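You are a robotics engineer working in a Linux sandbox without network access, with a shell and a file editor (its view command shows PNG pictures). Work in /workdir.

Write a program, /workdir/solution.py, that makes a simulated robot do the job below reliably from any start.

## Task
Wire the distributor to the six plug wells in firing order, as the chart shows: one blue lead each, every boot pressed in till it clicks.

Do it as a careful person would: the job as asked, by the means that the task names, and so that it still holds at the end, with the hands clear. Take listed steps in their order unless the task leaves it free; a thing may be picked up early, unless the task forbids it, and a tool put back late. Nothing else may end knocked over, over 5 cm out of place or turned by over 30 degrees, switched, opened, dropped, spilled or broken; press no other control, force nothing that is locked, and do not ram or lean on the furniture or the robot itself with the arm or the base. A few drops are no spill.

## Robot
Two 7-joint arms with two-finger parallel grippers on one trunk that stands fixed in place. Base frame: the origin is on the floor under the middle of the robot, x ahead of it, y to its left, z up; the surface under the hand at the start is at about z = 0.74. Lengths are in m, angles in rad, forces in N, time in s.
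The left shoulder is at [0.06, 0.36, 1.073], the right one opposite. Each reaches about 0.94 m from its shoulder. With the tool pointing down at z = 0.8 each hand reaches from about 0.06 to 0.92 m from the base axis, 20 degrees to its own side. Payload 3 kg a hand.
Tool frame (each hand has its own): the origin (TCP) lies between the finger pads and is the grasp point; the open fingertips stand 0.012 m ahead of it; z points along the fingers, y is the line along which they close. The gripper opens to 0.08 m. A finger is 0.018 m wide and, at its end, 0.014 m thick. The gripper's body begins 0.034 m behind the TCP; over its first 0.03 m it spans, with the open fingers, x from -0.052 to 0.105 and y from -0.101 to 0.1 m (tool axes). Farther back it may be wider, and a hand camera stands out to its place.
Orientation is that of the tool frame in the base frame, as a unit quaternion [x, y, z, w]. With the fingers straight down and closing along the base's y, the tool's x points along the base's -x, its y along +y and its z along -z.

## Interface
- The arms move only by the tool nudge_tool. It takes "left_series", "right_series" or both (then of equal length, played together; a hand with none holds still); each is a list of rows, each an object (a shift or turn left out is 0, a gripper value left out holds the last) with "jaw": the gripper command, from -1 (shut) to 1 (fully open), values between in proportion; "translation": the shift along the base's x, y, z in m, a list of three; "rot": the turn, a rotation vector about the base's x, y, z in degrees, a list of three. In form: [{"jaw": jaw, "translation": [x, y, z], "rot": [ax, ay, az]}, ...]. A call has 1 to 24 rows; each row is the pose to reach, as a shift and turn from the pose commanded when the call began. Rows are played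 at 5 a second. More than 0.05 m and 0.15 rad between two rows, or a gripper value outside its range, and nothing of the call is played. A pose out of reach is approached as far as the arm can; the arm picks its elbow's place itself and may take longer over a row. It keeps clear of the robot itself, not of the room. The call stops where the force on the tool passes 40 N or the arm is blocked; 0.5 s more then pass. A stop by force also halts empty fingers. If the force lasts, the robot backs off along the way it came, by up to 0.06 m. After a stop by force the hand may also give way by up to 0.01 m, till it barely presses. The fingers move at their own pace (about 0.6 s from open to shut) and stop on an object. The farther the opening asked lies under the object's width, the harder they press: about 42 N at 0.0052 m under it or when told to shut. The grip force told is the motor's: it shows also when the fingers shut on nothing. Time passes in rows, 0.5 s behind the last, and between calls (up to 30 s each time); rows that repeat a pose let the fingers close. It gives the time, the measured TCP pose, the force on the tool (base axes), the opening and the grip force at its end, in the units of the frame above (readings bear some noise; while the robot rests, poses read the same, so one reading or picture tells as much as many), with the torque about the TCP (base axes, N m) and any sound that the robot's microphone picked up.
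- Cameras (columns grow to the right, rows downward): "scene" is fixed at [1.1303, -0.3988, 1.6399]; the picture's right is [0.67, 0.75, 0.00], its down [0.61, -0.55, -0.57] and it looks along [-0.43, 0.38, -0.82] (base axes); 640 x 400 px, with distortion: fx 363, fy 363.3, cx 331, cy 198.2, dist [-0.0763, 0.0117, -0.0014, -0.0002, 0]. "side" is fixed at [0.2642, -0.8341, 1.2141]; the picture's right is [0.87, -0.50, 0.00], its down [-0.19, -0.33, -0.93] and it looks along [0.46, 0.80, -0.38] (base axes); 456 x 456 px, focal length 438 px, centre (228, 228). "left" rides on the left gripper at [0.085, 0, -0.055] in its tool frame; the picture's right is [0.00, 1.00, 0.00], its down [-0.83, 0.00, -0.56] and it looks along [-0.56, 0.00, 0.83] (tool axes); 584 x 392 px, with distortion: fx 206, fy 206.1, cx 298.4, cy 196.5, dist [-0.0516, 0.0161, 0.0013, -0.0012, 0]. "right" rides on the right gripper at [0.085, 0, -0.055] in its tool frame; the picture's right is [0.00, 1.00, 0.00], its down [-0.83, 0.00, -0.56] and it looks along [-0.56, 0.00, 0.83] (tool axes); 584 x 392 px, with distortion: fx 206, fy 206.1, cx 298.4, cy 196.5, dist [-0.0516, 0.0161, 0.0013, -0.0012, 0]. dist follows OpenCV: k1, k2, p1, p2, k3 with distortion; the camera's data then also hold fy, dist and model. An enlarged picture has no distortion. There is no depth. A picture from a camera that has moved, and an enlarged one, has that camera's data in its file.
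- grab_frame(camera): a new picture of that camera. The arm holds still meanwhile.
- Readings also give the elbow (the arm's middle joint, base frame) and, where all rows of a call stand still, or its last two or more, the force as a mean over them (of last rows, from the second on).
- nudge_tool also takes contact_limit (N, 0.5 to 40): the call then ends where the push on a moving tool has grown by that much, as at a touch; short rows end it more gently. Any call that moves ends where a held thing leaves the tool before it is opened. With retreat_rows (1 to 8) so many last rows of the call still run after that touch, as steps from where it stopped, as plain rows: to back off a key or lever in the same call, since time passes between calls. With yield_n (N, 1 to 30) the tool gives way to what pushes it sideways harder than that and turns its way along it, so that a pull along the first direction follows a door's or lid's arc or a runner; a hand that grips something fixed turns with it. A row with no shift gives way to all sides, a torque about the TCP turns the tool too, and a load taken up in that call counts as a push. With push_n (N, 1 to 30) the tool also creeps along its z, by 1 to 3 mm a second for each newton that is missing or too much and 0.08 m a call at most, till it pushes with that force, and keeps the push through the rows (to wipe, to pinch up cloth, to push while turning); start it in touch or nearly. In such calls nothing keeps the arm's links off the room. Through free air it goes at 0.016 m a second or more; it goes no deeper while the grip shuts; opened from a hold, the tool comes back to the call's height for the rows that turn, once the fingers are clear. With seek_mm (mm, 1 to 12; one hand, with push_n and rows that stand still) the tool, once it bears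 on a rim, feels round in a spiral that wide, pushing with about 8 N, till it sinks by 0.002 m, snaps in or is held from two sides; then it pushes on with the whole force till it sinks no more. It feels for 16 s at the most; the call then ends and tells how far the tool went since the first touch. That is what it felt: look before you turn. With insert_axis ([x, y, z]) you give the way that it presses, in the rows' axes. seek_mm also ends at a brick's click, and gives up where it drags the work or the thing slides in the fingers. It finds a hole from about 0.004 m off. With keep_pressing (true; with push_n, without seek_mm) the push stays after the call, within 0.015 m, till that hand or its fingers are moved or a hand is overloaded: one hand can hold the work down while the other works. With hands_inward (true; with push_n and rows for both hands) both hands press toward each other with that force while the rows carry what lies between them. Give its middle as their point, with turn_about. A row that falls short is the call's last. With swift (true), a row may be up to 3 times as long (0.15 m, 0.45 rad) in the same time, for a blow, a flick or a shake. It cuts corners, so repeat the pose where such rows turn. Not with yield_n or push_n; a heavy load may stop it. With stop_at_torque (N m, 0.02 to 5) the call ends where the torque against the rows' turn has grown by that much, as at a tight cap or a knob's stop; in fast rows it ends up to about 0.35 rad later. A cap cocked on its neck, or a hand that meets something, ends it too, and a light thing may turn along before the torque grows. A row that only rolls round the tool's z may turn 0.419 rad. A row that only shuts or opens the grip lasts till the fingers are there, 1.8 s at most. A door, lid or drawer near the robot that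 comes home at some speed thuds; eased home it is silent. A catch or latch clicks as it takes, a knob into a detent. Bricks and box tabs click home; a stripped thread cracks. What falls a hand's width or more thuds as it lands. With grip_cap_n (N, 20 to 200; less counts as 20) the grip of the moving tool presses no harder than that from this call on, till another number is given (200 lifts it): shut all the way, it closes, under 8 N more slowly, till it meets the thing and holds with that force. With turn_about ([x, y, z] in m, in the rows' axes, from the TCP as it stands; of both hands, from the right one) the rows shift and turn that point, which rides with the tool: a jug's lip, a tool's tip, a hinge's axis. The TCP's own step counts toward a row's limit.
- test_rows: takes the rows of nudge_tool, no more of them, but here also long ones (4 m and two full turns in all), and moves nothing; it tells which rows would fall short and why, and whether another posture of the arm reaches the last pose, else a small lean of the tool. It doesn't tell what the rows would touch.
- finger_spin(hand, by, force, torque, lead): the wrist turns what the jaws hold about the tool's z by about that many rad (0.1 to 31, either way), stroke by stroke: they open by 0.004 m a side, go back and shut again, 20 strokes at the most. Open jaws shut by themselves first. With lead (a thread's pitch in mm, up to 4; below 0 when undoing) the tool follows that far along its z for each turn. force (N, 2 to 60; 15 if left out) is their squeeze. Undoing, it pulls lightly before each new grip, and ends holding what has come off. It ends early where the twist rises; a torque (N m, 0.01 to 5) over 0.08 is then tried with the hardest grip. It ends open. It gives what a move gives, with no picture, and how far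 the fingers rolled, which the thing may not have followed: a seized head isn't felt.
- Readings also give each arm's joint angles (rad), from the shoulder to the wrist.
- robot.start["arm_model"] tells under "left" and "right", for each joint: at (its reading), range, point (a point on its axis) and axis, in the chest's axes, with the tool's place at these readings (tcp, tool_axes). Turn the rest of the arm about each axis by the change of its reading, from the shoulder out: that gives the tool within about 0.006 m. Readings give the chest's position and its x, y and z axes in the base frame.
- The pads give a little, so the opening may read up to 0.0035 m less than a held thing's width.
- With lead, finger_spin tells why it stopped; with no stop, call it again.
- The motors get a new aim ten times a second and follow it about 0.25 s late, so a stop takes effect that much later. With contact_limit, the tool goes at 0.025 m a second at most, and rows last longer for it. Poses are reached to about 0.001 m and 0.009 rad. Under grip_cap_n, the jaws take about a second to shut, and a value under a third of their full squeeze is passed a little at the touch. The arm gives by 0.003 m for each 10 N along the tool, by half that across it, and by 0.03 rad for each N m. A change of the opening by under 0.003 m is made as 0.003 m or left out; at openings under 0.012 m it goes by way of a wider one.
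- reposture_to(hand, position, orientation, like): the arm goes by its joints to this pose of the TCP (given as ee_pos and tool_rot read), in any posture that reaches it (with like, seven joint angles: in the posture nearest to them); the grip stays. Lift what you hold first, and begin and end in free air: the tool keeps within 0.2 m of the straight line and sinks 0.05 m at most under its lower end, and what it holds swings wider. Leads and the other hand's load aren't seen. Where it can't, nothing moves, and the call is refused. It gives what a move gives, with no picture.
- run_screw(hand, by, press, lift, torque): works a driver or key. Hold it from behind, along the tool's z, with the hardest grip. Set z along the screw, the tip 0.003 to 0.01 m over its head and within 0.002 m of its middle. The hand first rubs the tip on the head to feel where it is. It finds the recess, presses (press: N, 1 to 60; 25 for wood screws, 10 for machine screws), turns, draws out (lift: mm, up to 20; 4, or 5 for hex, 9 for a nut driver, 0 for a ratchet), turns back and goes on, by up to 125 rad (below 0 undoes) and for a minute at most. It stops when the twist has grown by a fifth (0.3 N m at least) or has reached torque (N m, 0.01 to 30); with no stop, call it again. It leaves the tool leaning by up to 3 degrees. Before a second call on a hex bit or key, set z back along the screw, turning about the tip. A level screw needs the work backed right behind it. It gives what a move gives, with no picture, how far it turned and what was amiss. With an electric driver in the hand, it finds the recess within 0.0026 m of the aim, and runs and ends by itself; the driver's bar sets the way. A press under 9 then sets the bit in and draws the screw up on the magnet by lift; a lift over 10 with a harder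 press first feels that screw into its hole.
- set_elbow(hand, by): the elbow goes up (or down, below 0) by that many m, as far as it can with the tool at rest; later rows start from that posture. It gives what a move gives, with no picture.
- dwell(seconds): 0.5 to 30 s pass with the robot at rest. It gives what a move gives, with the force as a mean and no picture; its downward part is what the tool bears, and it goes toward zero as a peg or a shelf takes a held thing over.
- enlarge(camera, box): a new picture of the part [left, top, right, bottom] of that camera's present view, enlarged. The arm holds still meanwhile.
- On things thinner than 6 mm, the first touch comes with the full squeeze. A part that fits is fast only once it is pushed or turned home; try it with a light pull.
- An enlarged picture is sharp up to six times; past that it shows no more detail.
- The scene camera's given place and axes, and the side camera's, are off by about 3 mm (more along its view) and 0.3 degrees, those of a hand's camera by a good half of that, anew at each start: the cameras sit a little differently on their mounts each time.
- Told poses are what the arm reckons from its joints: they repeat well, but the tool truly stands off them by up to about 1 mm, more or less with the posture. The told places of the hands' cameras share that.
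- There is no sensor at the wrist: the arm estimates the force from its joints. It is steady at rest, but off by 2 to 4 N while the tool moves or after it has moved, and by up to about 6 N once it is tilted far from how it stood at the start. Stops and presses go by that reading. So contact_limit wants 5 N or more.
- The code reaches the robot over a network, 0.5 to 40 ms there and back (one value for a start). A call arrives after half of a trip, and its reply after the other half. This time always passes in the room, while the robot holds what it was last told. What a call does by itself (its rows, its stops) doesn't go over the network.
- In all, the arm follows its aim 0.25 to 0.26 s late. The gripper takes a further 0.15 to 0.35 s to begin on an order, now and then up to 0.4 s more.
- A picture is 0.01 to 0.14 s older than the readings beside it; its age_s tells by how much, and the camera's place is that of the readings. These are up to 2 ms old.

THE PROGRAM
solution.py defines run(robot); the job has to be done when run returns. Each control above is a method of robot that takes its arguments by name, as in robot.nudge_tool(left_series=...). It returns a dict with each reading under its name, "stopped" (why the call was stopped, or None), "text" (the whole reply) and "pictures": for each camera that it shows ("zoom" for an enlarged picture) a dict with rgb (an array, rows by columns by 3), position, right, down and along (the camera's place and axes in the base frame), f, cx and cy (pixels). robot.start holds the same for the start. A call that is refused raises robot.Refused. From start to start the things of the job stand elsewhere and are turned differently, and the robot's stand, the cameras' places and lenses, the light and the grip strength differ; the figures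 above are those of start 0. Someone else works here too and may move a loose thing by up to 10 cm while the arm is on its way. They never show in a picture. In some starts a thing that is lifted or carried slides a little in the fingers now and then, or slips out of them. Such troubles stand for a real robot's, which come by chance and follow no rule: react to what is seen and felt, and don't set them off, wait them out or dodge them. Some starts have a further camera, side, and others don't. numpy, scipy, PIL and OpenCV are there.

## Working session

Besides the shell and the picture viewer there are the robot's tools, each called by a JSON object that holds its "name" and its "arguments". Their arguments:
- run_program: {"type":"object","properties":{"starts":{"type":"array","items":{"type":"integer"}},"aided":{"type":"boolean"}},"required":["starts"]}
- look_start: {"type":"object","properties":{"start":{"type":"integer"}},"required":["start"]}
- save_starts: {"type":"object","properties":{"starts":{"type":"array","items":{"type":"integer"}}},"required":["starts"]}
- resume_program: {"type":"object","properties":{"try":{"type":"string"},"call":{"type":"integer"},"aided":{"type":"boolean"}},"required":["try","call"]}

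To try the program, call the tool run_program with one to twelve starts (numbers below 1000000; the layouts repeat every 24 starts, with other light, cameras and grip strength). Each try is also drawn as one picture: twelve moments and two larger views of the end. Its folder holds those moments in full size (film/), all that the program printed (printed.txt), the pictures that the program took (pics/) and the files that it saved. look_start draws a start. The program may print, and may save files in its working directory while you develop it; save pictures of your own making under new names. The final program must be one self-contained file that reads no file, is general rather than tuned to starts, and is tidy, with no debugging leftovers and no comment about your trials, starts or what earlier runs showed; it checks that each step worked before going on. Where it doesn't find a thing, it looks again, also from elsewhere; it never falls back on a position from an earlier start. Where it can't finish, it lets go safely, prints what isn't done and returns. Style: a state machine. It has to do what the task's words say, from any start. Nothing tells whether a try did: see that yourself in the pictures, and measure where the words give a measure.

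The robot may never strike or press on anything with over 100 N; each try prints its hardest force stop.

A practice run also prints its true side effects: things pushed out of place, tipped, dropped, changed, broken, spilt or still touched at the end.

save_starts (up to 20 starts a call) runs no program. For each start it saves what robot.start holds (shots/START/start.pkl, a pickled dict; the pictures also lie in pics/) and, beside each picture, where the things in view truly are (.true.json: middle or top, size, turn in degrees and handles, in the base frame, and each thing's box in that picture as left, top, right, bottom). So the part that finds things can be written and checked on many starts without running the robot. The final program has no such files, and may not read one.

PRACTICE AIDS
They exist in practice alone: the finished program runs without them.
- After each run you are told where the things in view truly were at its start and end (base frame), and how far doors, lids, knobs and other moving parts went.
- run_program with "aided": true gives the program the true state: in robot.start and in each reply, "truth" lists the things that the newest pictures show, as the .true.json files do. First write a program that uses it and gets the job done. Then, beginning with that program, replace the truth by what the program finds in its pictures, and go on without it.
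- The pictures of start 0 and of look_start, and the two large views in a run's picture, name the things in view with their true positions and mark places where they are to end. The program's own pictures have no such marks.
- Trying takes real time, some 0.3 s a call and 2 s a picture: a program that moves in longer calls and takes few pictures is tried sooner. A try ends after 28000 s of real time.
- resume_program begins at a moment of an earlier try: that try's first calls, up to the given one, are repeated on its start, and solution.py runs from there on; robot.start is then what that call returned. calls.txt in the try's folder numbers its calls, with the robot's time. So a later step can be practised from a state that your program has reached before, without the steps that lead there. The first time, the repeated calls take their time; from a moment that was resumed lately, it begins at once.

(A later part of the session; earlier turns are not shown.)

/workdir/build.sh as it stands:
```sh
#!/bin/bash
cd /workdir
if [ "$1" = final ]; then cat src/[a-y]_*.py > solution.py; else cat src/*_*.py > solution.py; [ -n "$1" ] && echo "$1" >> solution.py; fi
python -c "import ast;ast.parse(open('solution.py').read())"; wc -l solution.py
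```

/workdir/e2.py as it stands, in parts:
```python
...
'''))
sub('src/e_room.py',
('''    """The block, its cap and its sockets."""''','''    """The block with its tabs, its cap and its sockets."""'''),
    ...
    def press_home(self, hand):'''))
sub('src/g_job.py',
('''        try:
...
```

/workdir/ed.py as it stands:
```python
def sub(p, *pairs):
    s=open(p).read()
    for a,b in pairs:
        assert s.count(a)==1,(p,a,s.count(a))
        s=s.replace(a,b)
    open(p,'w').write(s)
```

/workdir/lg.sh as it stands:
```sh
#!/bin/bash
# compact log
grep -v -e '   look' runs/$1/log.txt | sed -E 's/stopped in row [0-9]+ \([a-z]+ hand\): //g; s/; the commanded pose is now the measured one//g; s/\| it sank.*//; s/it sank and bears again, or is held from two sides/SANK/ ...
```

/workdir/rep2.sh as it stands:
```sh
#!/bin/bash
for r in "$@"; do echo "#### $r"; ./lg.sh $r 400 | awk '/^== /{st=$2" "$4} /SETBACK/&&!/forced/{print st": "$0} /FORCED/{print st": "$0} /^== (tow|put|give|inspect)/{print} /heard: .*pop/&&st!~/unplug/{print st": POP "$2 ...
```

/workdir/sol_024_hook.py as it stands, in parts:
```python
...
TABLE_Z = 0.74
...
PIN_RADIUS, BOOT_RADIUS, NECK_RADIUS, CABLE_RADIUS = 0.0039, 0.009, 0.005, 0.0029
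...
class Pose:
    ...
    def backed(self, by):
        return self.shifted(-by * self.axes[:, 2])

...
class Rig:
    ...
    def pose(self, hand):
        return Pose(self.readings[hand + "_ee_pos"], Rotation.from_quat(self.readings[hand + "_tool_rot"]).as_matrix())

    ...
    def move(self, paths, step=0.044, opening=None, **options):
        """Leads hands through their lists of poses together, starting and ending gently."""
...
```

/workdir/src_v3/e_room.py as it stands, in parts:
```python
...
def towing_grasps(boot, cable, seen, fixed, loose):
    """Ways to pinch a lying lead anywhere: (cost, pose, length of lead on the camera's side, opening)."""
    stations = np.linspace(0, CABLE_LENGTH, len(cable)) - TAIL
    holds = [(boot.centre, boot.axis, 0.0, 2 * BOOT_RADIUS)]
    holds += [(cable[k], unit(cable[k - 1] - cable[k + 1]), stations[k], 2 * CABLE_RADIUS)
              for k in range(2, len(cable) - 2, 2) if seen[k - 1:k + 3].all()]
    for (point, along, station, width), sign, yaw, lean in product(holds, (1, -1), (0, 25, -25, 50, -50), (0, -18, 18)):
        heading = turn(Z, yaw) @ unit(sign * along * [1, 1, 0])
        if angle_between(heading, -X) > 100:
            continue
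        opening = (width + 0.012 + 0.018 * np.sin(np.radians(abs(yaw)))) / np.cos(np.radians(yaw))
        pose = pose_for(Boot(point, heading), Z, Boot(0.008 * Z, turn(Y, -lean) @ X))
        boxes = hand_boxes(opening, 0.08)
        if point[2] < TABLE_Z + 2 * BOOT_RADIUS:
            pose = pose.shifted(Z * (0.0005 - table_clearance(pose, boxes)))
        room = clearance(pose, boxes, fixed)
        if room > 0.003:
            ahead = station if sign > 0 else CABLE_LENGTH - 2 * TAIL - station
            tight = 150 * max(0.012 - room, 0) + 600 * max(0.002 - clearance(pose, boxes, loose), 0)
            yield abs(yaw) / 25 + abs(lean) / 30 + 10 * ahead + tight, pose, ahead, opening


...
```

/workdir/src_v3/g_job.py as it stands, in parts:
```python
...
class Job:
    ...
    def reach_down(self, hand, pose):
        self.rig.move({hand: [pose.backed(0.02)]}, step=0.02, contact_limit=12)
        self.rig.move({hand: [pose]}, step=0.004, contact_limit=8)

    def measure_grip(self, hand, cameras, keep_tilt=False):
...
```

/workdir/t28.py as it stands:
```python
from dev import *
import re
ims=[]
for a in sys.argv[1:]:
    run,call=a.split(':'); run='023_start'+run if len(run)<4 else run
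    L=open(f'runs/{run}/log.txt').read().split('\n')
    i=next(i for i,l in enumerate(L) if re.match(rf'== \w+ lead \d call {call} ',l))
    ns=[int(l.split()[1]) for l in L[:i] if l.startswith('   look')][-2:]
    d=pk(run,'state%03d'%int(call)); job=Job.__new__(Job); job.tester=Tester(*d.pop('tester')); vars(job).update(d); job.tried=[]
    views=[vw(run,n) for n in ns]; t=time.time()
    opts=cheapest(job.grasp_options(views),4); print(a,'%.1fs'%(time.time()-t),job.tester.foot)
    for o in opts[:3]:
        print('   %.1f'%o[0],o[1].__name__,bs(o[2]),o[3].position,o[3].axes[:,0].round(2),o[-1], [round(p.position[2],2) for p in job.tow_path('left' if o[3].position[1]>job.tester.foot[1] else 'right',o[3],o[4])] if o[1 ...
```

```bash
cd /workdir && python - <<'EOF'
from ed import sub
sub('src/g_job.py',('''        self.rig.move({hand: [pose.backed(0.02)]}, step=0.02, contact_limit=12)
        self.rig.move({hand: [pose]}, step=0.004, contact_limit=8)
''','''        """The last bit of the way to a lead, slow enough for any touch to be a light one."""
        self.rig.move({hand: [pose.backed(0.016)]}, step=0.02, contact_limit=12)
        self.rig.move({hand: [pose]}, step=0.002, contact_limit=11)
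'''))
sub('src/e_room.py',('''        if point[2] < TABLE_Z + 2 * BOOT_RADIUS:
''','''        if point[2] < TABLE_Z + BOOT_RADIUS:
'''))
EOF
python t28.py 52:325 67:309 67:418 49:395 66:405 70:315 024_start72:303 024_start72:336 024_start68:303 | sed 's/np.float64//g'; ./build.sh
```

```text
52:325 0.5s [0.6299 0.0288 0.7417]
   6.4 tow [0.4996 0.2017 0.749 ] [0.12 0.99 0.  ] 0.77 [0.4996 0.2017 0.757 ] [-0.68  0.73  0.  ] 0.06812327947250814 [(0.83), (0.83), (0.83), (0.76)]
   6.6 tow [0.4996 0.2017 0.749 ] [0.12 0.99 0.  ] 0.77 [0.4979 0.2035 0.7566] [-0.65  0.69 -0.31] 0.06812327947250814 [(0.83), (0.83), (0.83), (0.76)]
   7.4 tow [0.4996 0.2017 0.749 ] [0.12 0.99 0.  ] 0.77 [0.4938 0.1639 0.7548] [-0.72  0.62 -0.31] 0.049143448784811104 [(0.83), (0.83), (0.83), (0.76)]
67:309 0.5s [ 0.5307 -0.0189  0.7401]
   5.0 tow [0.456  0.1841 0.7964] [0.2  0.97 0.15] 0.72 [0.456  0.1841 0.8044] [-0.23  0.97  0.  ] 0.041494875415664725 [(0.83), (0.83), (0.83), (0.76)]
   5.6 tow [0.456  0.1841 0.7964] [0.2  0.97 0.15] 0.72 [0.4555 0.1865 0.804 ] [-0.22  0.93 -0.31] 0.041494875415664725 [(0.83), (0.83), (0.83), (0.76)]
   6.0 tow [0.3719 0.1507 0.749 ] [-0.08  1.    0.  ] 0.79 [0.3719 0.1507 0.757 ] [-0.82  0.58  0.  ] 0.06812327947250814 [(0.83), (0.83), (0.83), (0.76)]
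67:418 0.3s [ 0.5307 -0.0189  0.7401]
   6.6 tow [ 0.3753 -0.083   0.749 ] [-0.22 -0.98  0.  ] 0.74 [ 0.3753 -0.083   0.757 ] [-0.89 -0.46  0.  ] 0.06812327947250814 [(0.83), (0.83), (0.83), (0.76)]
   6.6 tow [ 0.3753 -0.083   0.749 ] [-0.22 -0.98  0.  ] 0.74 [ 0.3731 -0.0841  0.7566] [-0.84 -0.44 -0.31] 0.06812327947250814 [(0.83), (0.83), (0.83), (0.76)]
   6.7 tow [ 0.3753 -0.083   0.749 ] [-0.22 -0.98  0.  ] 0.74 [ 0.3823 -0.0441  0.7525] [-0.52 -0.85  0.  ] 0.02803366480432233 [(0.83), (0.83), (0.83), (0.76)]
49:395 0.3s [ 0.5295 -0.0714  0.7399]
   5.0 tow [ 0.3804 -0.0929  0.755 ] [-0.18 -0.98  0.08] 0.71 [ 0.3804 -0.0929  0.763 ] [-0.58 -0.82  0.  ] 0.041494875415664725 [(0.83), (0.83), (0.83), (0.76)]
   6.0 tow [ 0.3804 -0.0929  0.755 ] [-0.18 -0.98  0.08] 0.71 [ 0.3804 -0.0929  0.763 ] [-0.87 -0.5   0.  ] 0.06812327947250814 [(0.83), (0.83), (0.83), (0.76)]
   6.5 tow [ 0.3804 -0.0929  0.755 ] [-0.18 -0.98  0.08] 0.71 [ 0.379  -0.095   0.7626] [-0.55 -0.78 -0.31] 0.041494875415664725 [(0.83), (0.83), (0.83), (0.76)]
66:405 0.3s [ 0.6308 -0.1191  0.7407]
   6.9 tow [ 0.4775 -0.1079  0.749 ] [-0.05 -1.    0.  ] 0.61 [ 0.4775 -0.1079  0.757 ] [-0.8 -0.6  0. ] 0.06812327947250814 [(0.83), (0.83), (0.83), (0.76)]
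   7.5 tow [ 0.4775 -0.1079  0.749 ] [-0.05 -1.    0.  ] 0.61 [ 0.4755 -0.1094  0.7566] [-0.76 -0.57 -0.31] 0.06812327947250814 [(0.83), (0.83), (0.83), (0.76)]
   9.7 tow [ 0.4775 -0.1079  0.749 ] [-0.05 -1.    0.  ] 0.61 [ 0.4775 -0.1079  0.757 ] [-0.73  0.68  0.  ] 0.06812327947250814 [(0.9), (0.9), (0.9), (0.76)]
70:315 0.4s [0.5793 0.0798 0.7401]
   7.2 tow [0.4407 0.1625 0.753 ] [-0.02  1.    0.07] 0.64 [0.4387 0.1641 0.7606] [-0.74  0.6  -0.31] 0.06812327947250814 [(0.83), (0.83), (0.83), (0.76)]
   9.7 tow [0.4407 0.1625 0.753 ] [-0.02  1.    0.07] 0.64 [0.4376 0.0782 0.7525] [-0.85 -0.53  0.  ] 0.049143448784811104 [(0.83), (0.83), (0.83), (0.76)]
   10.0 tow [0.4407 0.1625 0.753 ] [-0.02  1.    0.07] 0.64 [0.4355 0.0769 0.7548] [-0.81 -0.51 -0.31] 0.049143448784811104 [(0.83), (0.83), (0.83), (0.76)]
024_start72:303 0.3s [ 0.7299 -0.0212  0.7399]
   6.3 tow [0.6017 0.1549 0.749 ] [0.31 0.95 0.  ] 0.74 [0.5766 0.0587 0.7525] [0.06 1.   0.  ] 0.0178 [(0.99), (0.99), (0.99), (0.76)]
   6.4 tow [0.6017 0.1549 0.749 ] [0.31 0.95 0.  ] 0.74 [0.5765 0.0437 0.7525] [0. 1. 0.] 0.0178 [(0.99), (0.99), (0.99), (0.76)]
   6.5 tow [0.6017 0.1549 0.749 ] [0.31 0.95 0.  ] 0.74 [0.6017 0.1549 0.757 ] [-0.53  0.85  0.  ] 0.06812327947250814 [(0.83), (0.83), (0.83), (0.76)]
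024_start72:336 0.3s [ 0.7299 -0.0212  0.7399]
   5.6 tow [0.5765 0.098  0.749 ] [-0.07  1.    0.  ] 0.74 [0.5765 0.098  0.757 ] [-0.48  0.87  0.  ] 0.041494875415664725 [(0.83), (0.83), (0.83), (0.76)]
   5.8 tow [0.5765 0.098  0.749 ] [-0.07  1.    0.  ] 0.74 [0.5826 0.0438 0.7525] [-0.17  0.98  0.  ] 0.0178 [(0.99), (0.99), (0.99), (0.76)]
   6.6 tow [0.5765 0.098  0.749 ] [-0.07  1.    0.  ] 0.74 [0.5765 0.098  0.757 ] [-0.81  0.59  0.  ] 0.06812327947250814 [(0.83), (0.83), (0.83), (0.76)]
024_start68:303 0.4s [0.5808 0.0287 0.7401]
   6.5 tow [0.449  0.1574 0.749 ] [-0.28  0.96 -0.  ] 0.65 [0.4474 0.1592 0.7566] [-0.63  0.71 -0.31] 0.041494875415664725 [(0.83), (0.83), (0.83), (0.76)]
   6.7 tow [0.449  0.1574 0.749 ] [-0.28  0.96 -0.  ] 0.65 [0.4468 0.1584 0.7566] [-0.87  0.38 -0.31] 0.06812327947250814 [(0.83), (0.83), (0.83), (0.76)]
   6.8 tow [0.449  0.1574 0.749 ] [-0.28  0.96 -0.  ] 0.65 [0.449  0.1574 0.757 ] [-0.92  0.4   0.  ] 0.06812327947250814 [(0.83), (0.83), (0.83), (0.76)]
1338 solution.py
```

```bash
cd /workdir && python - <<'EOF'
from ed import sub
sub('src/e_room.py',('''        if point[2] < TABLE_Z + BOOT_RADIUS:
''','''        if point[2] < TABLE_Z + BOOT_RADIUS - 0.002:  # the thin cable wants the fingertips right at the table
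'''))
EOF
./build.sh
```

```text
1338 solution.py
```

{"name": "run_program", "arguments": {"starts": [76,77,78,79,80,81,82,83,84,85,86,87]}}

```text
start 76: the program ran to its end; ended at 524 s after 348 calls; force stops 0; side effects: none; picture: runs/025_start76/film.png
truly, at the start (base frame, m): ignition lead middle [0.592, -0.164, 0.745]; lead boot middle [0.443, -0.142, 0.749], turned -96.0 degrees; lead boot middle [0.742, -0.173, 0.749], turned -96.0 degrees; ignition lead middle [0.595, -0.251, 0.745]; lead boot middle [0.445, -0.263, 0.749], turned -83.0 degrees; lead boot middle [0.743, -0.226, 0.749], turned -83.0 degrees; ignition lead middle [0.666, -0.36, 0.745]; lead boot middle [0.517, -0.337, 0.749], turned -96.0 degrees; lead boot middle [0.816, -0.37, 0.749], turned -96.0 degrees; ignition lead middle [0.732, 0.211, 0.745]; lead boot middle [0.583, 0.234, 0.749], turned -101.0 degrees; lead boot middle [0.879, 0.178, 0.749], turned -100.0 degrees; ignition lead middle [0.577, 0.276, 0.745]; lead boot middle [0.428, 0.294, 0.749], turned -96.0 degrees; lead boot middle [0.721, 0.236, 0.749], turned -106.0 degrees; ignition lead middle [0.713, 0.313, 0.745]
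truly, at the end (base frame, m): ignition lead middle [0.65, 0.075, 0.919]; lead boot middle [0.59, 0.008, 0.854], turned -89.0 degrees; lead boot middle [0.69, 0.148, 0.842], turned -33.0 degrees; ignition lead middle [0.667, -0.049, 0.929]; lead boot middle [0.69, -0.088, 0.842], turned 0.0 degrees; lead boot middle [0.63, -0.016, 0.854], turned 57.0 degrees; ignition lead middle [0.663, -0.019, 0.922]; lead boot middle [0.63, -0.088, 0.842], turned -1.0 degrees; lead boot middle [0.67, 0.053, 0.854], turned 45.0 degrees; ignition lead middle [0.586, -0.017, 0.924]; lead boot middle [0.59, 0.052, 0.854], turned -87.0 degrees; lead boot middle [0.57, -0.088, 0.842], turned -145.0 degrees; ignition lead middle [0.664, 0.077, 0.919]; lead boot middle [0.63, 0.149, 0.842], turned -179.0 degrees; lead boot middle [0.669, 0.007, 0.854], turned 115.0 degrees; ignition lead middle [0.606, 0.116, 0.929]
All six leads are plugged in.
plugged 12 states 40 real 1232

start 77: the program ran to its end; ended at 456 s after 287 calls; force stops 0; side effects: none; picture: runs/025_start77/film.png
truly, at the start (base frame, m): ignition lead middle [0.574, -0.271, 0.745]; lead boot middle [0.425, -0.249, 0.749], turned -96.0 degrees; lead boot middle [0.725, -0.281, 0.749], turned -96.0 degrees; ignition lead middle [0.575, -0.362, 0.745]; lead boot middle [0.425, -0.354, 0.749], turned -91.0 degrees; lead boot middle [0.726, -0.357, 0.749], turned -91.0 degrees; ignition lead middle [0.599, -0.437, 0.745]; lead boot middle [0.451, -0.41, 0.749], turned -98.0 degrees; lead boot middle [0.749, -0.451, 0.749], turned -98.0 degrees; ignition lead middle [0.603, 0.146, 0.745]; lead boot middle [0.453, 0.137, 0.749], turned -89.0 degrees; lead boot middle [0.754, 0.142,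 0.749], turned -89.0 degrees; ignition lead middle [0.655, 0.208, 0.745]; lead boot middle [0.505, 0.191, 0.749], turned -86.0 degrees; lead boot middle [0.805, 0.212, 0.749], turned -86.0 degrees; ignition lead middle [0.612, 0.268, 0.745]
truly, at the end (base frame, m): ignition lead middle [0.587, -0.117, 0.924]; lead boot middle [0.57, -0.188, 0.842], turned 0.0 degrees; lead boot middle [0.59, -0.048, 0.854], turned 65.0 degrees; ignition lead middle [0.662, -0.119, 0.922]; lead boot middle [0.63, -0.188, 0.842], turned -1.0 degrees; lead boot middle [0.67, -0.048, 0.854], turned 55.0 degrees; ignition lead middle [0.667, -0.149, 0.929]; lead boot middle [0.69, -0.188, 0.842], turned 0.0 degrees; lead boot middle [0.63, -0.116, 0.854], turned 51.0 degrees; ignition lead middle [0.605, 0.015, 0.929]; lead boot middle [0.57, 0.048, 0.842], turned -179.0 degrees; lead boot middle [0.629, -0.024, 0.854], turned 126.0 degrees; ignition lead middle [0.651, -0.024, 0.92]; lead boot middle [0.69, 0.048, 0.842], turned -175.0 degrees; lead boot middle [0.591, -0.092, 0.854], turned 123.0 degrees; ignition lead middle [0.661, -0.022, 0.92]
All six leads are plugged in.
plugged 12 states 38 real 1123

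start 78: the program ran to its end; ended at 489 s after 312 calls; force stops 0; side effects: none; picture: runs/025_start78/film.png
truly, at the start (base frame, m): ignition lead middle [0.683, -0.132, 0.747]; lead boot middle [0.532, -0.127, 0.749], turned -89.0 degrees; lead boot middle [0.832, -0.115, 0.749], turned -85.0 degrees; ignition lead middle [0.752, -0.145, 0.745]; lead boot middle [0.604, -0.115, 0.749], turned -97.0 degrees; lead boot middle [0.901, -0.172, 0.749], turned -105.0 degrees; ignition lead middle [0.757, -0.302, 0.745]; lead boot middle [0.608, -0.285, 0.749], turned -94.0 degrees; lead boot middle [0.908, -0.307, 0.749], turned -94.0 degrees; ignition lead middle [0.698, 0.271, 0.745]; lead boot middle [0.549, 0.249, 0.749], turned -82.0 degrees; lead boot middle [0.848, 0.273, 0.749], turned -88.0 degrees; ignition lead middle [0.685, 0.34, 0.745]; lead boot middle [0.534, 0.338, 0.749], turned -92.0 degrees; lead boot middle [0.835, 0.33, 0.749], turned -92.0 degrees; ignition lead middle [0.757, 0.449, 0.745]
truly, at the end (base frame, m): ignition lead middle [0.766, 0.002, 0.928]; lead boot middle [0.79, -0.038, 0.842], turned -30.0 degrees; lead boot middle [0.73, 0.034, 0.854], turned 85.0 degrees; ignition lead middle [0.687, 0.032, 0.924]; lead boot middle [0.67, -0.039, 0.842], turned -2.0 degrees; lead boot middle [0.69, 0.102, 0.854], turned 64.0 degrees; ignition lead middle [0.762, 0.031, 0.922]; lead boot middle [0.73, -0.038, 0.842], turned -1.0 degrees; lead boot middle [0.769, 0.102, 0.854], turned 53.0 degrees; ignition lead middle [0.751, 0.126, 0.919]; lead boot middle [0.79, 0.198, 0.842], turned 180.0 degrees; lead boot middle [0.691, 0.058, 0.854], turned 126.0 degrees; ignition lead middle [0.761, 0.128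, 0.919]; lead boot middle [0.73, 0.199, 0.842], turned -178.0 degrees; lead boot middle [0.769, 0.057, 0.854], turned 114.0 degrees; ignition lead middle [0.705, 0.166, 0.929]
All six leads are plugged in.
plugged 12 states 43 real 1133

start 79: the program ran to its end; ended at 521 s after 328 calls; force stops 0; side effects: none; picture: runs/025_start79/film.png
truly, at the start (base frame, m): ignition lead middle [0.577, -0.325, 0.745]; lead boot middle [0.426, -0.325, 0.749], turned -88.0 degrees; lead boot middle [0.727, -0.312, 0.749], turned -88.0 degrees; ignition lead middle [0.578, -0.402, 0.745]; lead boot middle [0.427, -0.4, 0.749], turned -88.0 degrees; lead boot middle [0.728, -0.391, 0.749], turned -88.0 degrees; ignition lead middle [0.58, -0.503, 0.745]; lead boot middle [0.439, -0.449, 0.749], turned -108.0 degrees; lead boot middle [0.725, -0.544, 0.749], turned -108.0 degrees; ignition lead middle [0.703, 0.101, 0.745]; lead boot middle [0.553, 0.081, 0.749], turned -85.0 degrees; lead boot middle [0.853, 0.107, 0.749], turned -85.0 degrees; ignition lead middle [0.587, 0.138, 0.745]; lead boot middle [0.436, 0.141, 0.749], turned -94.0 degrees; lead boot middle [0.737, 0.122, 0.749], turned -94.0 degrees; ignition lead middle [0.644, 0.239, 0.745]
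truly, at the end (base frame, m): ignition lead middle [0.667, -0.199, 0.929]; lead boot middle [0.69, -0.239, 0.842], turned 0.0 degrees; lead boot middle [0.63, -0.166, 0.854], turned 53.0 degrees; ignition lead middle [0.661, -0.169, 0.922]; lead boot middle [0.63, -0.238, 0.842], turned -1.0 degrees; lead boot middle [0.67, -0.097, 0.854], turned 52.0 degrees; ignition lead middle [0.588, -0.168, 0.924]; lead boot middle [0.57, -0.238, 0.842], turned 0.0 degrees; lead boot middle [0.59, -0.098, 0.854], turned 66.0 degrees; ignition lead middle [0.648, -0.072, 0.92]; lead boot middle [0.69, -0.002, 0.842], turned -180.0 degrees; lead boot middle [0.591, -0.142, 0.854], turned 122.0 degrees; ignition lead middle [0.605, -0.033, 0.929]; lead boot middle [0.57, -0.001, 0.842], turned -179.0 degrees; lead boot middle [0.63, -0.074, 0.854], turned 124.0 degrees; ignition lead middle [0.661, -0.075, 0.92]
All six leads are plugged in.
plugged 12 states 45 real 1187

start 80: the program ran to its end; ended at 455 s after 285 calls; force stops 0; side effects: none; picture: runs/025_start80/film.png
truly, at the start (base frame, m): ignition lead middle [0.573, -0.165, 0.745]; lead boot middle [0.427, -0.129, 0.749], turned -101.0 degrees; lead boot middle [0.722, -0.189, 0.749], turned -101.0 degrees; ignition lead middle [0.604, -0.253, 0.745]; lead boot middle [0.454, -0.251, 0.749], turned -88.0 degrees; lead boot middle [0.754, -0.243, 0.749], turned -88.0 degrees; ignition lead middle [0.607, -0.345, 0.745]; lead boot middle [0.46, -0.378, 0.749], turned -75.0 degrees; lead boot middle [0.751, -0.299, 0.749], turned -75.0 degrees; ignition lead middle [0.577, 0.248, 0.745]; lead boot middle [0.427, 0.262, 0.749], turned -98.0 degrees; lead boot middle [0.726,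 0.222, 0.749], turned -98.0 degrees; ignition lead middle [0.613, 0.31, 0.745]; lead boot middle [0.463, 0.308, 0.749], turned -92.0 degrees; lead boot middle [0.764, 0.299, 0.749], turned -92.0 degrees; ignition lead middle [0.672, 0.36, 0.745]
truly, at the end (base frame, m): ignition lead middle [0.588, -0.017, 0.924]; lead boot middle [0.57, -0.088, 0.842], turned 1.0 degrees; lead boot middle [0.59, 0.052, 0.854], turned 61.0 degrees; ignition lead middle [0.662, -0.019, 0.922]; lead boot middle [0.63, -0.088, 0.842], turned 0.0 degrees; lead boot middle [0.669, 0.052, 0.854], turned 50.0 degrees; ignition lead middle [0.667, -0.05, 0.929]; lead boot middle [0.69, -0.089, 0.842], turned 2.0 degrees; lead boot middle [0.63, -0.016, 0.854], turned 50.0 degrees; ignition lead middle [0.651, 0.076, 0.919]; lead boot middle [0.69, 0.148, 0.842], turned 180.0 degrees; lead boot middle [0.591, 0.008, 0.854], turned 124.0 degrees; ignition lead middle [0.66, 0.079, 0.919]; lead boot middle [0.63, 0.149, 0.842], turned -177.0 degrees; lead boot middle [0.669, 0.007, 0.854], turned 113.0 degrees; ignition lead middle [0.605, 0.116, 0.929]
All six leads are plugged in.
plugged 12 states 38 real 1152

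start 81: the program ran to its end; ended at 549 s after 343 calls; force stops 0; side effects: none; picture: runs/025_start81/film.png
truly, at the start (base frame, m): ignition lead middle [0.523, -0.221, 0.745]; lead boot middle [0.373, -0.232, 0.749], turned -83.0 degrees; lead boot middle [0.671, -0.196, 0.749], turned -83.0 degrees; ignition lead middle [0.581, -0.301, 0.745]; lead boot middle [0.432, -0.324, 0.749], turned -79.0 degrees; lead boot middle [0.728, -0.265, 0.749], turned -79.0 degrees; ignition lead middle [0.512, -0.364, 0.745]; lead boot middle [0.366, -0.329, 0.749], turned -101.0 degrees; lead boot middle [0.661, -0.387, 0.749], turned -101.0 degrees; ignition lead middle [0.468, 0.172, 0.745]; lead boot middle [0.327, 0.118, 0.749], turned -72.0 degrees; lead boot middle [0.613, 0.213, 0.749], turned -72.0 degrees; ignition lead middle [0.577, 0.298, 0.745]; lead boot middle [0.428, 0.28, 0.749], turned -85.0 degrees; lead boot middle [0.728, 0.304, 0.749], turned -85.0 degrees; ignition lead middle [0.473, 0.336, 0.745]
truly, at the end (base frame, m): ignition lead middle [0.562, -0.069, 0.922]; lead boot middle [0.53, -0.138, 0.842], turned 0.0 degrees; lead boot middle [0.57, 0.003, 0.854], turned 53.0 degrees; ignition lead middle [0.488, -0.067, 0.924]; lead boot middle [0.47, -0.138, 0.842], turned 0.0 degrees; lead boot middle [0.49, 0.002, 0.854], turned 64.0 degrees; ignition lead middle [0.567, -0.098, 0.929]; lead boot middle [0.59, -0.138, 0.842], turned 0.0 degrees; lead boot middle [0.53, -0.066, 0.854], turned 54.0 degrees; ignition lead middle [0.552, 0.026, 0.919]; lead boot middle [0.59, 0.098, 0.842], turned -172.0 degrees; lead boot middle [0.491, -0.042, 0.854], turned 113.0 degrees; ignition lead middle [0.561, 0.029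, 0.919]; lead boot middle [0.53, 0.099, 0.842], turned -179.0 degrees; lead boot middle [0.569, -0.043, 0.854], turned 115.0 degrees; ignition lead middle [0.504, 0.066, 0.929]
All six leads are plugged in.
plugged 12 states 50 real 1308

start 82: the program ran to its end; ended at 513 s after 319 calls; force stops 0; side effects: none; picture: runs/025_start82/film.png
truly, at the start (base frame, m): ignition lead middle [0.551, -0.229, 0.745]; lead boot middle [0.401, -0.21, 0.749], turned -94.0 degrees; lead boot middle [0.702, -0.237, 0.749], turned -96.0 degrees; ignition lead middle [0.6, -0.298, 0.745]; lead boot middle [0.45, -0.294, 0.749], turned -89.0 degrees; lead boot middle [0.751, -0.288, 0.749], turned -89.0 degrees; ignition lead middle [0.683, -0.374, 0.745]; lead boot middle [0.532, -0.373, 0.749], turned -88.0 degrees; lead boot middle [0.833, -0.363, 0.749], turned -88.0 degrees; ignition lead middle [0.722, 0.213, 0.745]; lead boot middle [0.578, 0.17, 0.749], turned -76.0 degrees; lead boot middle [0.87, 0.245, 0.749], turned -76.0 degrees; ignition lead middle [0.652, 0.265, 0.745]; lead boot middle [0.501, 0.262, 0.749], turned -91.0 degrees; lead boot middle [0.802, 0.257, 0.749], turned -91.0 degrees; ignition lead middle [0.631, 0.368, 0.745]
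truly, at the end (base frame, m): ignition lead middle [0.589, -0.067, 0.924]; lead boot middle [0.57, -0.139, 0.842], turned -1.0 degrees; lead boot middle [0.59, 0.003, 0.854], turned 64.0 degrees; ignition lead middle [0.661, -0.069, 0.923]; lead boot middle [0.63, -0.138, 0.842], turned -1.0 degrees; lead boot middle [0.67, 0.002, 0.854], turned 51.0 degrees; ignition lead middle [0.668, -0.099, 0.929]; lead boot middle [0.69, -0.139, 0.842], turned 0.0 degrees; lead boot middle [0.63, -0.066, 0.854], turned 53.0 degrees; ignition lead middle [0.639, 0.034, 0.918]; lead boot middle [0.69, 0.098, 0.842], turned -37.0 degrees; lead boot middle [0.591, -0.042, 0.854], turned -50.0 degrees; ignition lead middle [0.604, 0.066, 0.929]; lead boot middle [0.57, 0.099, 0.842], turned -179.0 degrees; lead boot middle [0.63, 0.026, 0.854], turned 122.0 degrees; ignition lead middle [0.66, 0.027, 0.922]
All six leads are plugged in.
plugged 12 states 44 real 1184

start 83: the program ran to its end; ended at 472 s after 298 calls; force stops 0; side effects: none; picture: runs/025_start83/film.png
truly, at the start (base frame, m): ignition lead middle [0.477, -0.172, 0.745]; lead boot middle [0.326, -0.167, 0.749], turned -89.0 degrees; lead boot middle [0.627, -0.164, 0.749], turned -90.0 degrees; ignition lead middle [0.483, -0.266, 0.745]; lead boot middle [0.333, -0.256, 0.749], turned -91.0 degrees; lead boot middle [0.634, -0.264, 0.749], turned -92.0 degrees; ignition lead middle [0.511, -0.349, 0.745]; lead boot middle [0.361, -0.334, 0.749], turned -93.0 degrees; lead boot middle [0.662, -0.351, 0.749], turned -93.0 degrees; ignition lead middle [0.477, 0.236, 0.749]; lead boot middle [0.327, 0.248, 0.749], turned -97.0 degrees; lead boot middle [0.626, 0.214, 0.75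], turned -96.0 degrees; ignition lead middle [0.59, 0.252, 0.744]; lead boot middle [0.443, 0.224, 0.749], turned -82.0 degrees; lead boot middle [0.74, 0.268, 0.749], turned -82.0 degrees; ignition lead middle [0.527, 0.412, 0.745]
truly, at the end (base frame, m): ignition lead middle [0.562, -0.02, 0.922]; lead boot middle [0.53, -0.089, 0.842], turned -1.0 degrees; lead boot middle [0.57, 0.052, 0.854], turned 51.0 degrees; ignition lead middle [0.567, -0.05, 0.929]; lead boot middle [0.59, -0.089, 0.842], turned 0.0 degrees; lead boot middle [0.53, -0.016, 0.854], turned 54.0 degrees; ignition lead middle [0.488, -0.018, 0.924]; lead boot middle [0.47, -0.088, 0.842], turned 0.0 degrees; lead boot middle [0.49, 0.052, 0.854], turned 63.0 degrees; ignition lead middle [0.505, 0.117, 0.929]; lead boot middle [0.47, 0.149, 0.842], turned -180.0 degrees; lead boot middle [0.53, 0.076, 0.854], turned 126.0 degrees; ignition lead middle [0.551, 0.076, 0.919]; lead boot middle [0.59, 0.148, 0.842], turned -177.0 degrees; lead boot middle [0.491, 0.008, 0.854], turned 120.0 degrees; ignition lead middle [0.561, 0.077, 0.919]
All six leads are plugged in.
plugged 12 states 40 real 1122

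start 84: the program ran to its end; ended at 457 s after 286 calls; force stops 0; side effects: none; picture: runs/025_start84/film.png
truly, at the start (base frame, m): ignition lead middle [0.576, -0.281, 0.745]; lead boot middle [0.427, -0.257, 0.749], turned -97.0 degrees; lead boot middle [0.726, -0.292, 0.749], turned -97.0 degrees; ignition lead middle [0.634, -0.359, 0.745]; lead boot middle [0.483, -0.348, 0.749], turned -92.0 degrees; lead boot middle [0.784, -0.356, 0.749], turned -92.0 degrees; ignition lead middle [0.644, -0.422, 0.745]; lead boot middle [0.495, -0.398, 0.749], turned -97.0 degrees; lead boot middle [0.794, -0.433, 0.749], turned -97.0 degrees; ignition lead middle [0.578, 0.13, 0.745]; lead boot middle [0.429, 0.112, 0.749], turned -86.0 degrees; lead boot middle [0.729, 0.136, 0.749], turned -86.0 degrees; ignition lead middle [0.706, 0.236, 0.745]; lead boot middle [0.556, 0.222, 0.749], turned -87.0 degrees; lead boot middle [0.856, 0.239, 0.749], turned -87.0 degrees; ignition lead middle [0.695, 0.314, 0.745]
truly, at the end (base frame, m): ignition lead middle [0.662, -0.119, 0.922]; lead boot middle [0.63, -0.188, 0.842], turned -1.0 degrees; lead boot middle [0.67, -0.047, 0.854], turned 57.0 degrees; ignition lead middle [0.588, -0.117, 0.924]; lead boot middle [0.57, -0.188, 0.842], turned 1.0 degrees; lead boot middle [0.59, -0.047, 0.854], turned 62.0 degrees; ignition lead middle [0.668, -0.149, 0.929]; lead boot middle [0.69, -0.188, 0.842], turned 1.0 degrees; lead boot middle [0.63, -0.116, 0.854], turned 56.0 degrees; ignition lead middle [0.652, -0.024, 0.919]; lead boot middle [0.69, 0.048, 0.842], turned -180.0 degrees; lead boot middle [0.591, -0.092, 0.854], turned 128.0 degrees; ignition lead middle [0.605,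 0.016, 0.929]; lead boot middle [0.57, 0.049, 0.842], turned -180.0 degrees; lead boot middle [0.63, -0.024, 0.854], turned 127.0 degrees; ignition lead middle [0.661, -0.023, 0.919]
All six leads are plugged in.
plugged 12 states 38 real 1126

start 85: the program ran to its end; ended at 457 s after 285 calls; force stops 0; side effects: none; picture: runs/025_start85/film.png
truly, at the start (base frame, m): ignition lead middle [0.675, -0.195, 0.745]; lead boot middle [0.524, -0.208, 0.749], turned -83.0 degrees; lead boot middle [0.823, -0.17, 0.749], turned -83.0 degrees; ignition lead middle [0.694, -0.248, 0.745]; lead boot middle [0.543, -0.255, 0.749], turned -85.0 degrees; lead boot middle [0.843, -0.227, 0.749], turned -85.0 degrees; ignition lead middle [0.731, -0.312, 0.745]; lead boot middle [0.581, -0.304, 0.749], turned -90.0 degrees; lead boot middle [0.882, -0.306, 0.749], turned -90.0 degrees; ignition lead middle [0.67, 0.246, 0.745]; lead boot middle [0.52, 0.256, 0.749], turned -96.0 degrees; lead boot middle [0.819, 0.223, 0.749], turned -96.0 degrees; ignition lead middle [0.636, 0.326, 0.745]; lead boot middle [0.485, 0.329, 0.749], turned -93.0 degrees; lead boot middle [0.786, 0.31, 0.749], turned -93.0 degrees; ignition lead middle [0.703, 0.35, 0.745]
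truly, at the end (base frame, m): ignition lead middle [0.638, -0.015, 0.924]; lead boot middle [0.62, -0.088, 0.842], turned -5.0 degrees; lead boot middle [0.64, 0.053, 0.854], turned 71.0 degrees; ignition lead middle [0.717, -0.048, 0.929]; lead boot middle [0.74, -0.088, 0.842], turned 1.0 degrees; lead boot middle [0.68, -0.016, 0.854], turned 54.0 degrees; ignition lead middle [0.713, -0.018, 0.922]; lead boot middle [0.68, -0.088, 0.842], turned -1.0 degrees; lead boot middle [0.72, 0.053, 0.854], turned 54.0 degrees; ignition lead middle [0.7, 0.077, 0.919]; lead boot middle [0.74, 0.148, 0.842], turned -180.0 degrees; lead boot middle [0.641, 0.007, 0.854], turned 124.0 degrees; ignition lead middle [0.712, 0.077, 0.92]; lead boot middle [0.68, 0.149, 0.842], turned -179.0 degrees; lead boot middle [0.72, 0.007, 0.854], turned 116.0 degrees; ignition lead middle [0.656, 0.116, 0.929]
All six leads are plugged in.
plugged 12 states 38 real 1100

start 86: the program ran to its end; ended at 451 s after 285 calls; force stops 0; side effects: none; picture: runs/025_start86/film.png
truly, at the start (base frame, m): ignition lead middle [0.505, -0.304, 0.745]; lead boot middle [0.354, -0.3, 0.749], turned -89.0 degrees; lead boot middle [0.655, -0.296, 0.749], turned -89.0 degrees; ignition lead middle [0.544, -0.344, 0.745]; lead boot middle [0.394, -0.335, 0.749], turned -91.0 degrees; lead boot middle [0.695, -0.34, 0.749], turned -91.0 degrees; ignition lead middle [0.581, -0.433, 0.745]; lead boot middle [0.431, -0.45, 0.749], turned -81.0 degrees; lead boot middle [0.728, -0.405, 0.749], turned -81.0 degrees; ignition lead middle [0.512, 0.141, 0.745]; lead boot middle [0.361, 0.138, 0.749], turned -91.0 degrees; lead boot middle [0.662, 0.132, 0.749],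 turned -91.0 degrees; ignition lead middle [0.475, 0.188, 0.745]; lead boot middle [0.325, 0.186, 0.749], turned -91.0 degrees; lead boot middle [0.626, 0.179, 0.749], turned -91.0 degrees; ignition lead middle [0.604, 0.295, 0.745]
truly, at the end (base frame, m): ignition lead middle [0.567, -0.148, 0.929]; lead boot middle [0.59, -0.188, 0.842], turned 4.0 degrees; lead boot middle [0.53, -0.116, 0.854], turned 59.0 degrees; ignition lead middle [0.488, -0.118, 0.924]; lead boot middle [0.47, -0.188, 0.842], turned -5.0 degrees; lead boot middle [0.49, -0.048, 0.854], turned 67.0 degrees; ignition lead middle [0.562, -0.119, 0.922]; lead boot middle [0.53, -0.188, 0.842], turned -1.0 degrees; lead boot middle [0.57, -0.047, 0.854], turned 54.0 degrees; ignition lead middle [0.549, -0.022, 0.92]; lead boot middle [0.59, 0.048, 0.842], turned -176.0 degrees; lead boot middle [0.491, -0.092, 0.854], turned 121.0 degrees; ignition lead middle [0.505, 0.016, 0.929]; lead boot middle [0.47, 0.049, 0.842], turned 180.0 degrees; lead boot middle [0.529, -0.024, 0.854], turned 124.0 degrees; ignition lead middle [0.561, -0.024, 0.92]
All six leads are plugged in.
plugged 12 states 38 real 1102

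start 87: the program ran to its end; ended at 447 s after 285 calls; force stops 0; side effects: none; picture: runs/025_start87/film.png
truly, at the start (base frame, m): ignition lead middle [0.631, -0.285, 0.745]; lead boot middle [0.481, -0.286, 0.749], turned -87.0 degrees; lead boot middle [0.781, -0.271, 0.749], turned -87.0 degrees; ignition lead middle [0.524, -0.246, 0.745]; lead boot middle [0.379, -0.205, 0.749], turned -103.0 degrees; lead boot middle [0.672, -0.274, 0.749], turned -103.0 degrees; ignition lead middle [0.582, -0.371, 0.745]; lead boot middle [0.432, -0.359, 0.749], turned -92.0 degrees; lead boot middle [0.732, -0.37, 0.749], turned -92.0 degrees; ignition lead middle [0.526, 0.181, 0.745]; lead boot middle [0.376, 0.175, 0.749], turned -90.0 degrees; lead boot middle [0.677, 0.175, 0.749], turned -90.0 degrees; ignition lead middle [0.539, 0.286, 0.745]; lead boot middle [0.389, 0.28, 0.749], turned -90.0 degrees; lead boot middle [0.69, 0.28, 0.749], turned -90.0 degrees; ignition lead middle [0.631, 0.351, 0.745]
truly, at the end (base frame, m): ignition lead middle [0.538, -0.067, 0.924]; lead boot middle [0.52, -0.138, 0.842], turned -5.0 degrees; lead boot middle [0.54, 0.002, 0.854], turned 68.0 degrees; ignition lead middle [0.617, -0.099, 0.929]; lead boot middle [0.64, -0.139, 0.842], turned 0.0 degrees; lead boot middle [0.58, -0.066, 0.854], turned 56.0 degrees; ignition lead middle [0.612, -0.069, 0.922]; lead boot middle [0.58, -0.138, 0.842], turned -3.0 degrees; lead boot middle [0.62, 0.003, 0.854], turned 50.0 degrees; ignition lead middle [0.554, 0.066, 0.929]; lead boot middle [0.52, 0.099, 0.842], turned -179.0 degrees; lead boot middle [0.579, 0.026, 0.854], turned 126.0 degrees; ignition lead middle [0.611, 0.028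, 0.919]; lead boot middle [0.58, 0.099, 0.842], turned -178.0 degrees; lead boot middle [0.619, -0.043, 0.854], turned 115.0 degrees; ignition lead middle [0.601, 0.026, 0.919]
All six leads are plugged in.
plugged 12 states 38 real 1071
```

```bash
cd /workdir && cat > rep3.sh <<'EOF'
#!/bin/bash
./rep2.sh $(ls runs | grep ^$1_) | grep -v -e FORCED -e '== inspect' | awk '{printf "%s%s", ($0~/^####/?"\n":" | "), $0}' | sed 's/ call [0-9]* t [0-9]*//g'; echo
EOF
chmod +x rep3.sh; ./rep3.sh 025; ./lg.sh 025_start76 200 | grep -e '^==' | awk '{printf "%s%s ", $2,$4}'; echo;  ./lg.sh 025_start76 200 | grep -e '!' | grep -v SANK | cut -c1-200 | head; grep -c . runs/025_start7*/printed.txt
```

```text
#### 025_start76 | == tow lead 1
#### 025_start77
#### 025_start78 | pick 6: SETBACK 197 TOUCH | == tow lead 1
#### 025_start79 | pick 5: SETBACK 71 the held thing left the tool  | == tow lead 4 | == tow lead 6
#### 025_start80
#### 025_start81 | plug_tower 6: SETBACK 211 the held thing left the tool  | plug_tower 6: SETBACK 231 the right hand's grip will not do  | plug_tower 6: SETBACK 253 the right hand's grip will not do 
#### 025_start82 | == tow lead 6 | plug_tower 6: SETBACK 229 the right hand's grip will not do 
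#### 025_start83 | == tow lead 6
#### 025_start84
#### 025_start85
#### 025_start86
#### 025_start87
find_testerNone find_lead2 pick2 present2 catch2 plug_tower2 plug_well2 find_lead5 pick5 present5 catch5 plug_tower5 plug_well5 find_lead3 pick3 present3 catch3 plug_tower3 plug_well3 find_lead4 pick4 present4 catch4 plug_tower4 plug_well4 find_lead6 pick6 present6 catch6 plug_tower6 plug_well6 find_lead1 tow1 find_lead1 pick1 present1 catch1 plug_tower1 plug_well1 inspect1 
   ! 277 test_rows ['l'] None left hand would fall short: row 1 (row 1: the arm is stretched; short by 0.011 m and 0.017 rad; another posture of the arm reaches the last pose)
   ! 279 test_rows ['l'] None left hand would fall short: row 1, 2 (row 1: the arm is stretched; short by 0.027 m and 0.052 rad; another posture of the arm reaches the last pose)
runs/025_start76/printed.txt:2
runs/025_start77/printed.txt:2
runs/025_start78/printed.txt:2
runs/025_start79/printed.txt:2
```

View /workdir/runs/025_start81/film.png

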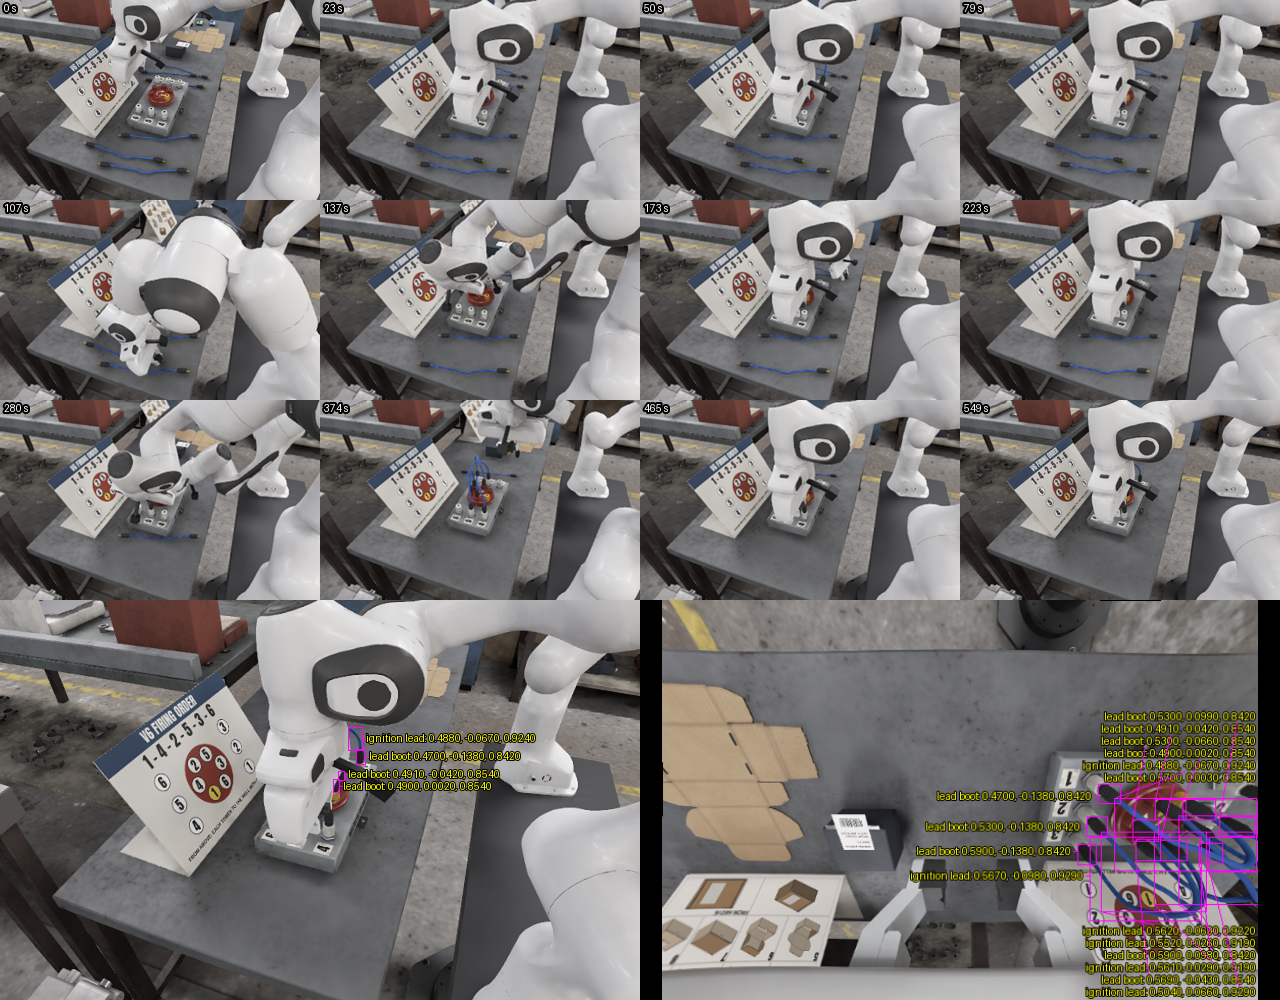

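```bash
cd /workdir && grep -h '   tester' runs/02[345]_*/log.txt runs/019_*/log.txt | sed 's/.*chart//' | awk '{print ($1=="0")?"none":"found"}' | sort | uniq -c;  grep -m1 '   tester' runs/025_start78/log.txt | cut -c1-40; ./lg.sh 025_start78 400 | grep -B9 -A14 'SETBACK 197' | grep -v '   !' | sed -E 's/\(the readings[^)]*\)//g; s/the force on.*tool got//'| cut -c1-200; for s in 76 78 79 82 83; do grep -m1 '   tester' runs/025_start$s/log.txt | cut -c1-36; ./lg.sh 025_start$s 200 | grep -A2 '== tow' | grep -e plan -e grip| cut -c1-170; done
```

```text
     42 found
   tester [0.729  0.0803 0.7401] -0.06 1
   pressed 186 True bearing 89 tip-socket [ 0.0001 -0.0006 -0.0133] F [0.2, -0.2, 2.5] q [-0.005, 0.625, 0.073, 1.871, 1.1, 0.984, -2.334]
   grip 187 left 0.025 -> 0.0248 0.1 F [0.3, 0.6, 1.2]
== find_lead lead 6 call 189 t 295
   boot [0.5485 0.2497 0.7472] [-0.99 -0.13  0.06] 0.80
   boot [0.8466 0.2725 0.7484] [0.99 0.07 0.1 ] 0.43
== pick lead 6 call 194 t 298
   plan left [0.5485 0.2497 0.749 ] [-0.99 -0.13  0.  ] 0.80 tcp [0.555  0.2505 0.757 ] z [-0.5  -0.06 -0.87] x [-0.86 -0.11  0.5 ] 0.036
   lying [0.5481 0.2496 0.749 ] [-0.99 -0.14 -0.  ] 0.92 moved [-0.0004 -0.0001  0.    ]
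   SETBACK 197  {'left': (([0.5657, 0.2519, 0.7757]), 0.0358, [-1.2, -1.5, 1.9]), 'right': (([ 0.6083, -0.2485,  1.058 ]), 0.025, [0.3, -1.0, -0.4])}
== recover lead 6 call 197 t 303
   grip 199 left 0.0358 -> 0.0358 0.1 F [-0.2, -2.2, 0.5]
== find_lead lead 6 call 201 t 310
   boot [0.5484 0.2501 0.7484] [-0.99 -0.14  0.02] 0.80
== pick lead 6 call 206 t 313
   plan left [0.5484 0.2501 0.749 ] [-0.99 -0.14  0.  ] 0.80 tcp [0.5549 0.251  0.757 ] z [-0.5  -0.07 -0.87] x [-0.86 -0.12  0.5 ] 0.036
   lying [0.5479 0.2497 0.749 ] [-0.99 -0.14  0.  ] 0.92 moved [-0.0005 -0.0004 -0.    ]
   grip 211 left 0 -> 0.0176 24.6 F [0.5, -0.5, -1.6]
== present lead 6 call 212 t 325
== catch lead 6 call 213 t 329
   boot [ 0.5908 -0.1107  1.0104] [ 0.05 -0.43 -0.9 ] 0.97
   grip 222 right 0 -> 0.018 25.0 F [-0.6, 0.1, 0.3]
== plug_tower lead 6 call 222 t 343
   held 2 gain 0.54 [0.0014 0.0006 0.009 ] [0.68 0.02 0.73] 0.90 lean 47.1 tip moved [ 0.0021  0.0011 -0.0005]
   tester [0.6304 0.0279 0.7402] 0.0
   plan left [0.5836 0.2306 0.749 ] [-0.98  0.2   0.  ] 0.49 tcp [0.7405 0.2149 0.7525] z [ 0.  0. -1.] x [-1.    0.02  0.  ] 0.02803366480432233
   grip 285 left 0 -> 0.0058 27.7 F [-0.6, 3.5, 6.8]
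   tester [0.729  0.0803 0.7401] -0.
   plan right [ 0.6029 -0.1146  0.749 ] [-0.99  0.15  0.  ] 0.77 tcp [ 0.6029 -0.1146  0.757 ] z [ 0.  0. -1.] x [-0.99  0.15  0.  ] 0.03
   grip 254 right 0 -> 0.0178 24.9 F [1.5, -0.7, 1.8]
   tester [ 0.63   -0.1195  0.7402] 
   plan left [0.6696 0.1266 0.749 ] [ 1. -0.  0.] 0.56 tcp [0.4078 0.1341 0.7525] z [ 0.  0. -1.] x [-1.  0.  0.] 0.0178
   grip 170 left 0 -> 0.0054 26.0 F [-2.7, -0.9, 0.4]
   plan left [0.5645 0.0773 0.749 ] [-1.    0.06  0.  ] 0.58 tcp [0.7658 0.0869 0.7525] z [ 0.  0. -1.] x [-1.   -0.04  0.  ] 0.0178
   grip 227 left 0 -> 0.0058 25.7 F [-4.1, 0.6, 3.7]
   tester [ 0.6298 -0.0196  0.7402] 
   plan left [0.5767 0.1706 0.749 ] [-0.97 -0.25  0.  ] 0.51 tcp [0.6986 0.2194 0.7548] z [-0.28 -0.12 -0.95] x [-0.87 -0.38  0.31] 0.0178
   grip 198 left 0 -> 0.0058 29.4 F [-0.1, 0.7, 2.7]
   tester [0.5294 0.03   0.7402] -0.
   plan left [0.4418 0.2233 0.749 ] [-0.99 -0.15  0.  ] 0.63 tcp [0.6549 0.2597 0.7525] z [ 0.  0. -1.] x [-1.   -0.04  0.  ] 0.0178
   grip 198 left 0 -> 0.0058 26.0 F [0.5, -0.8, 0.5]
```

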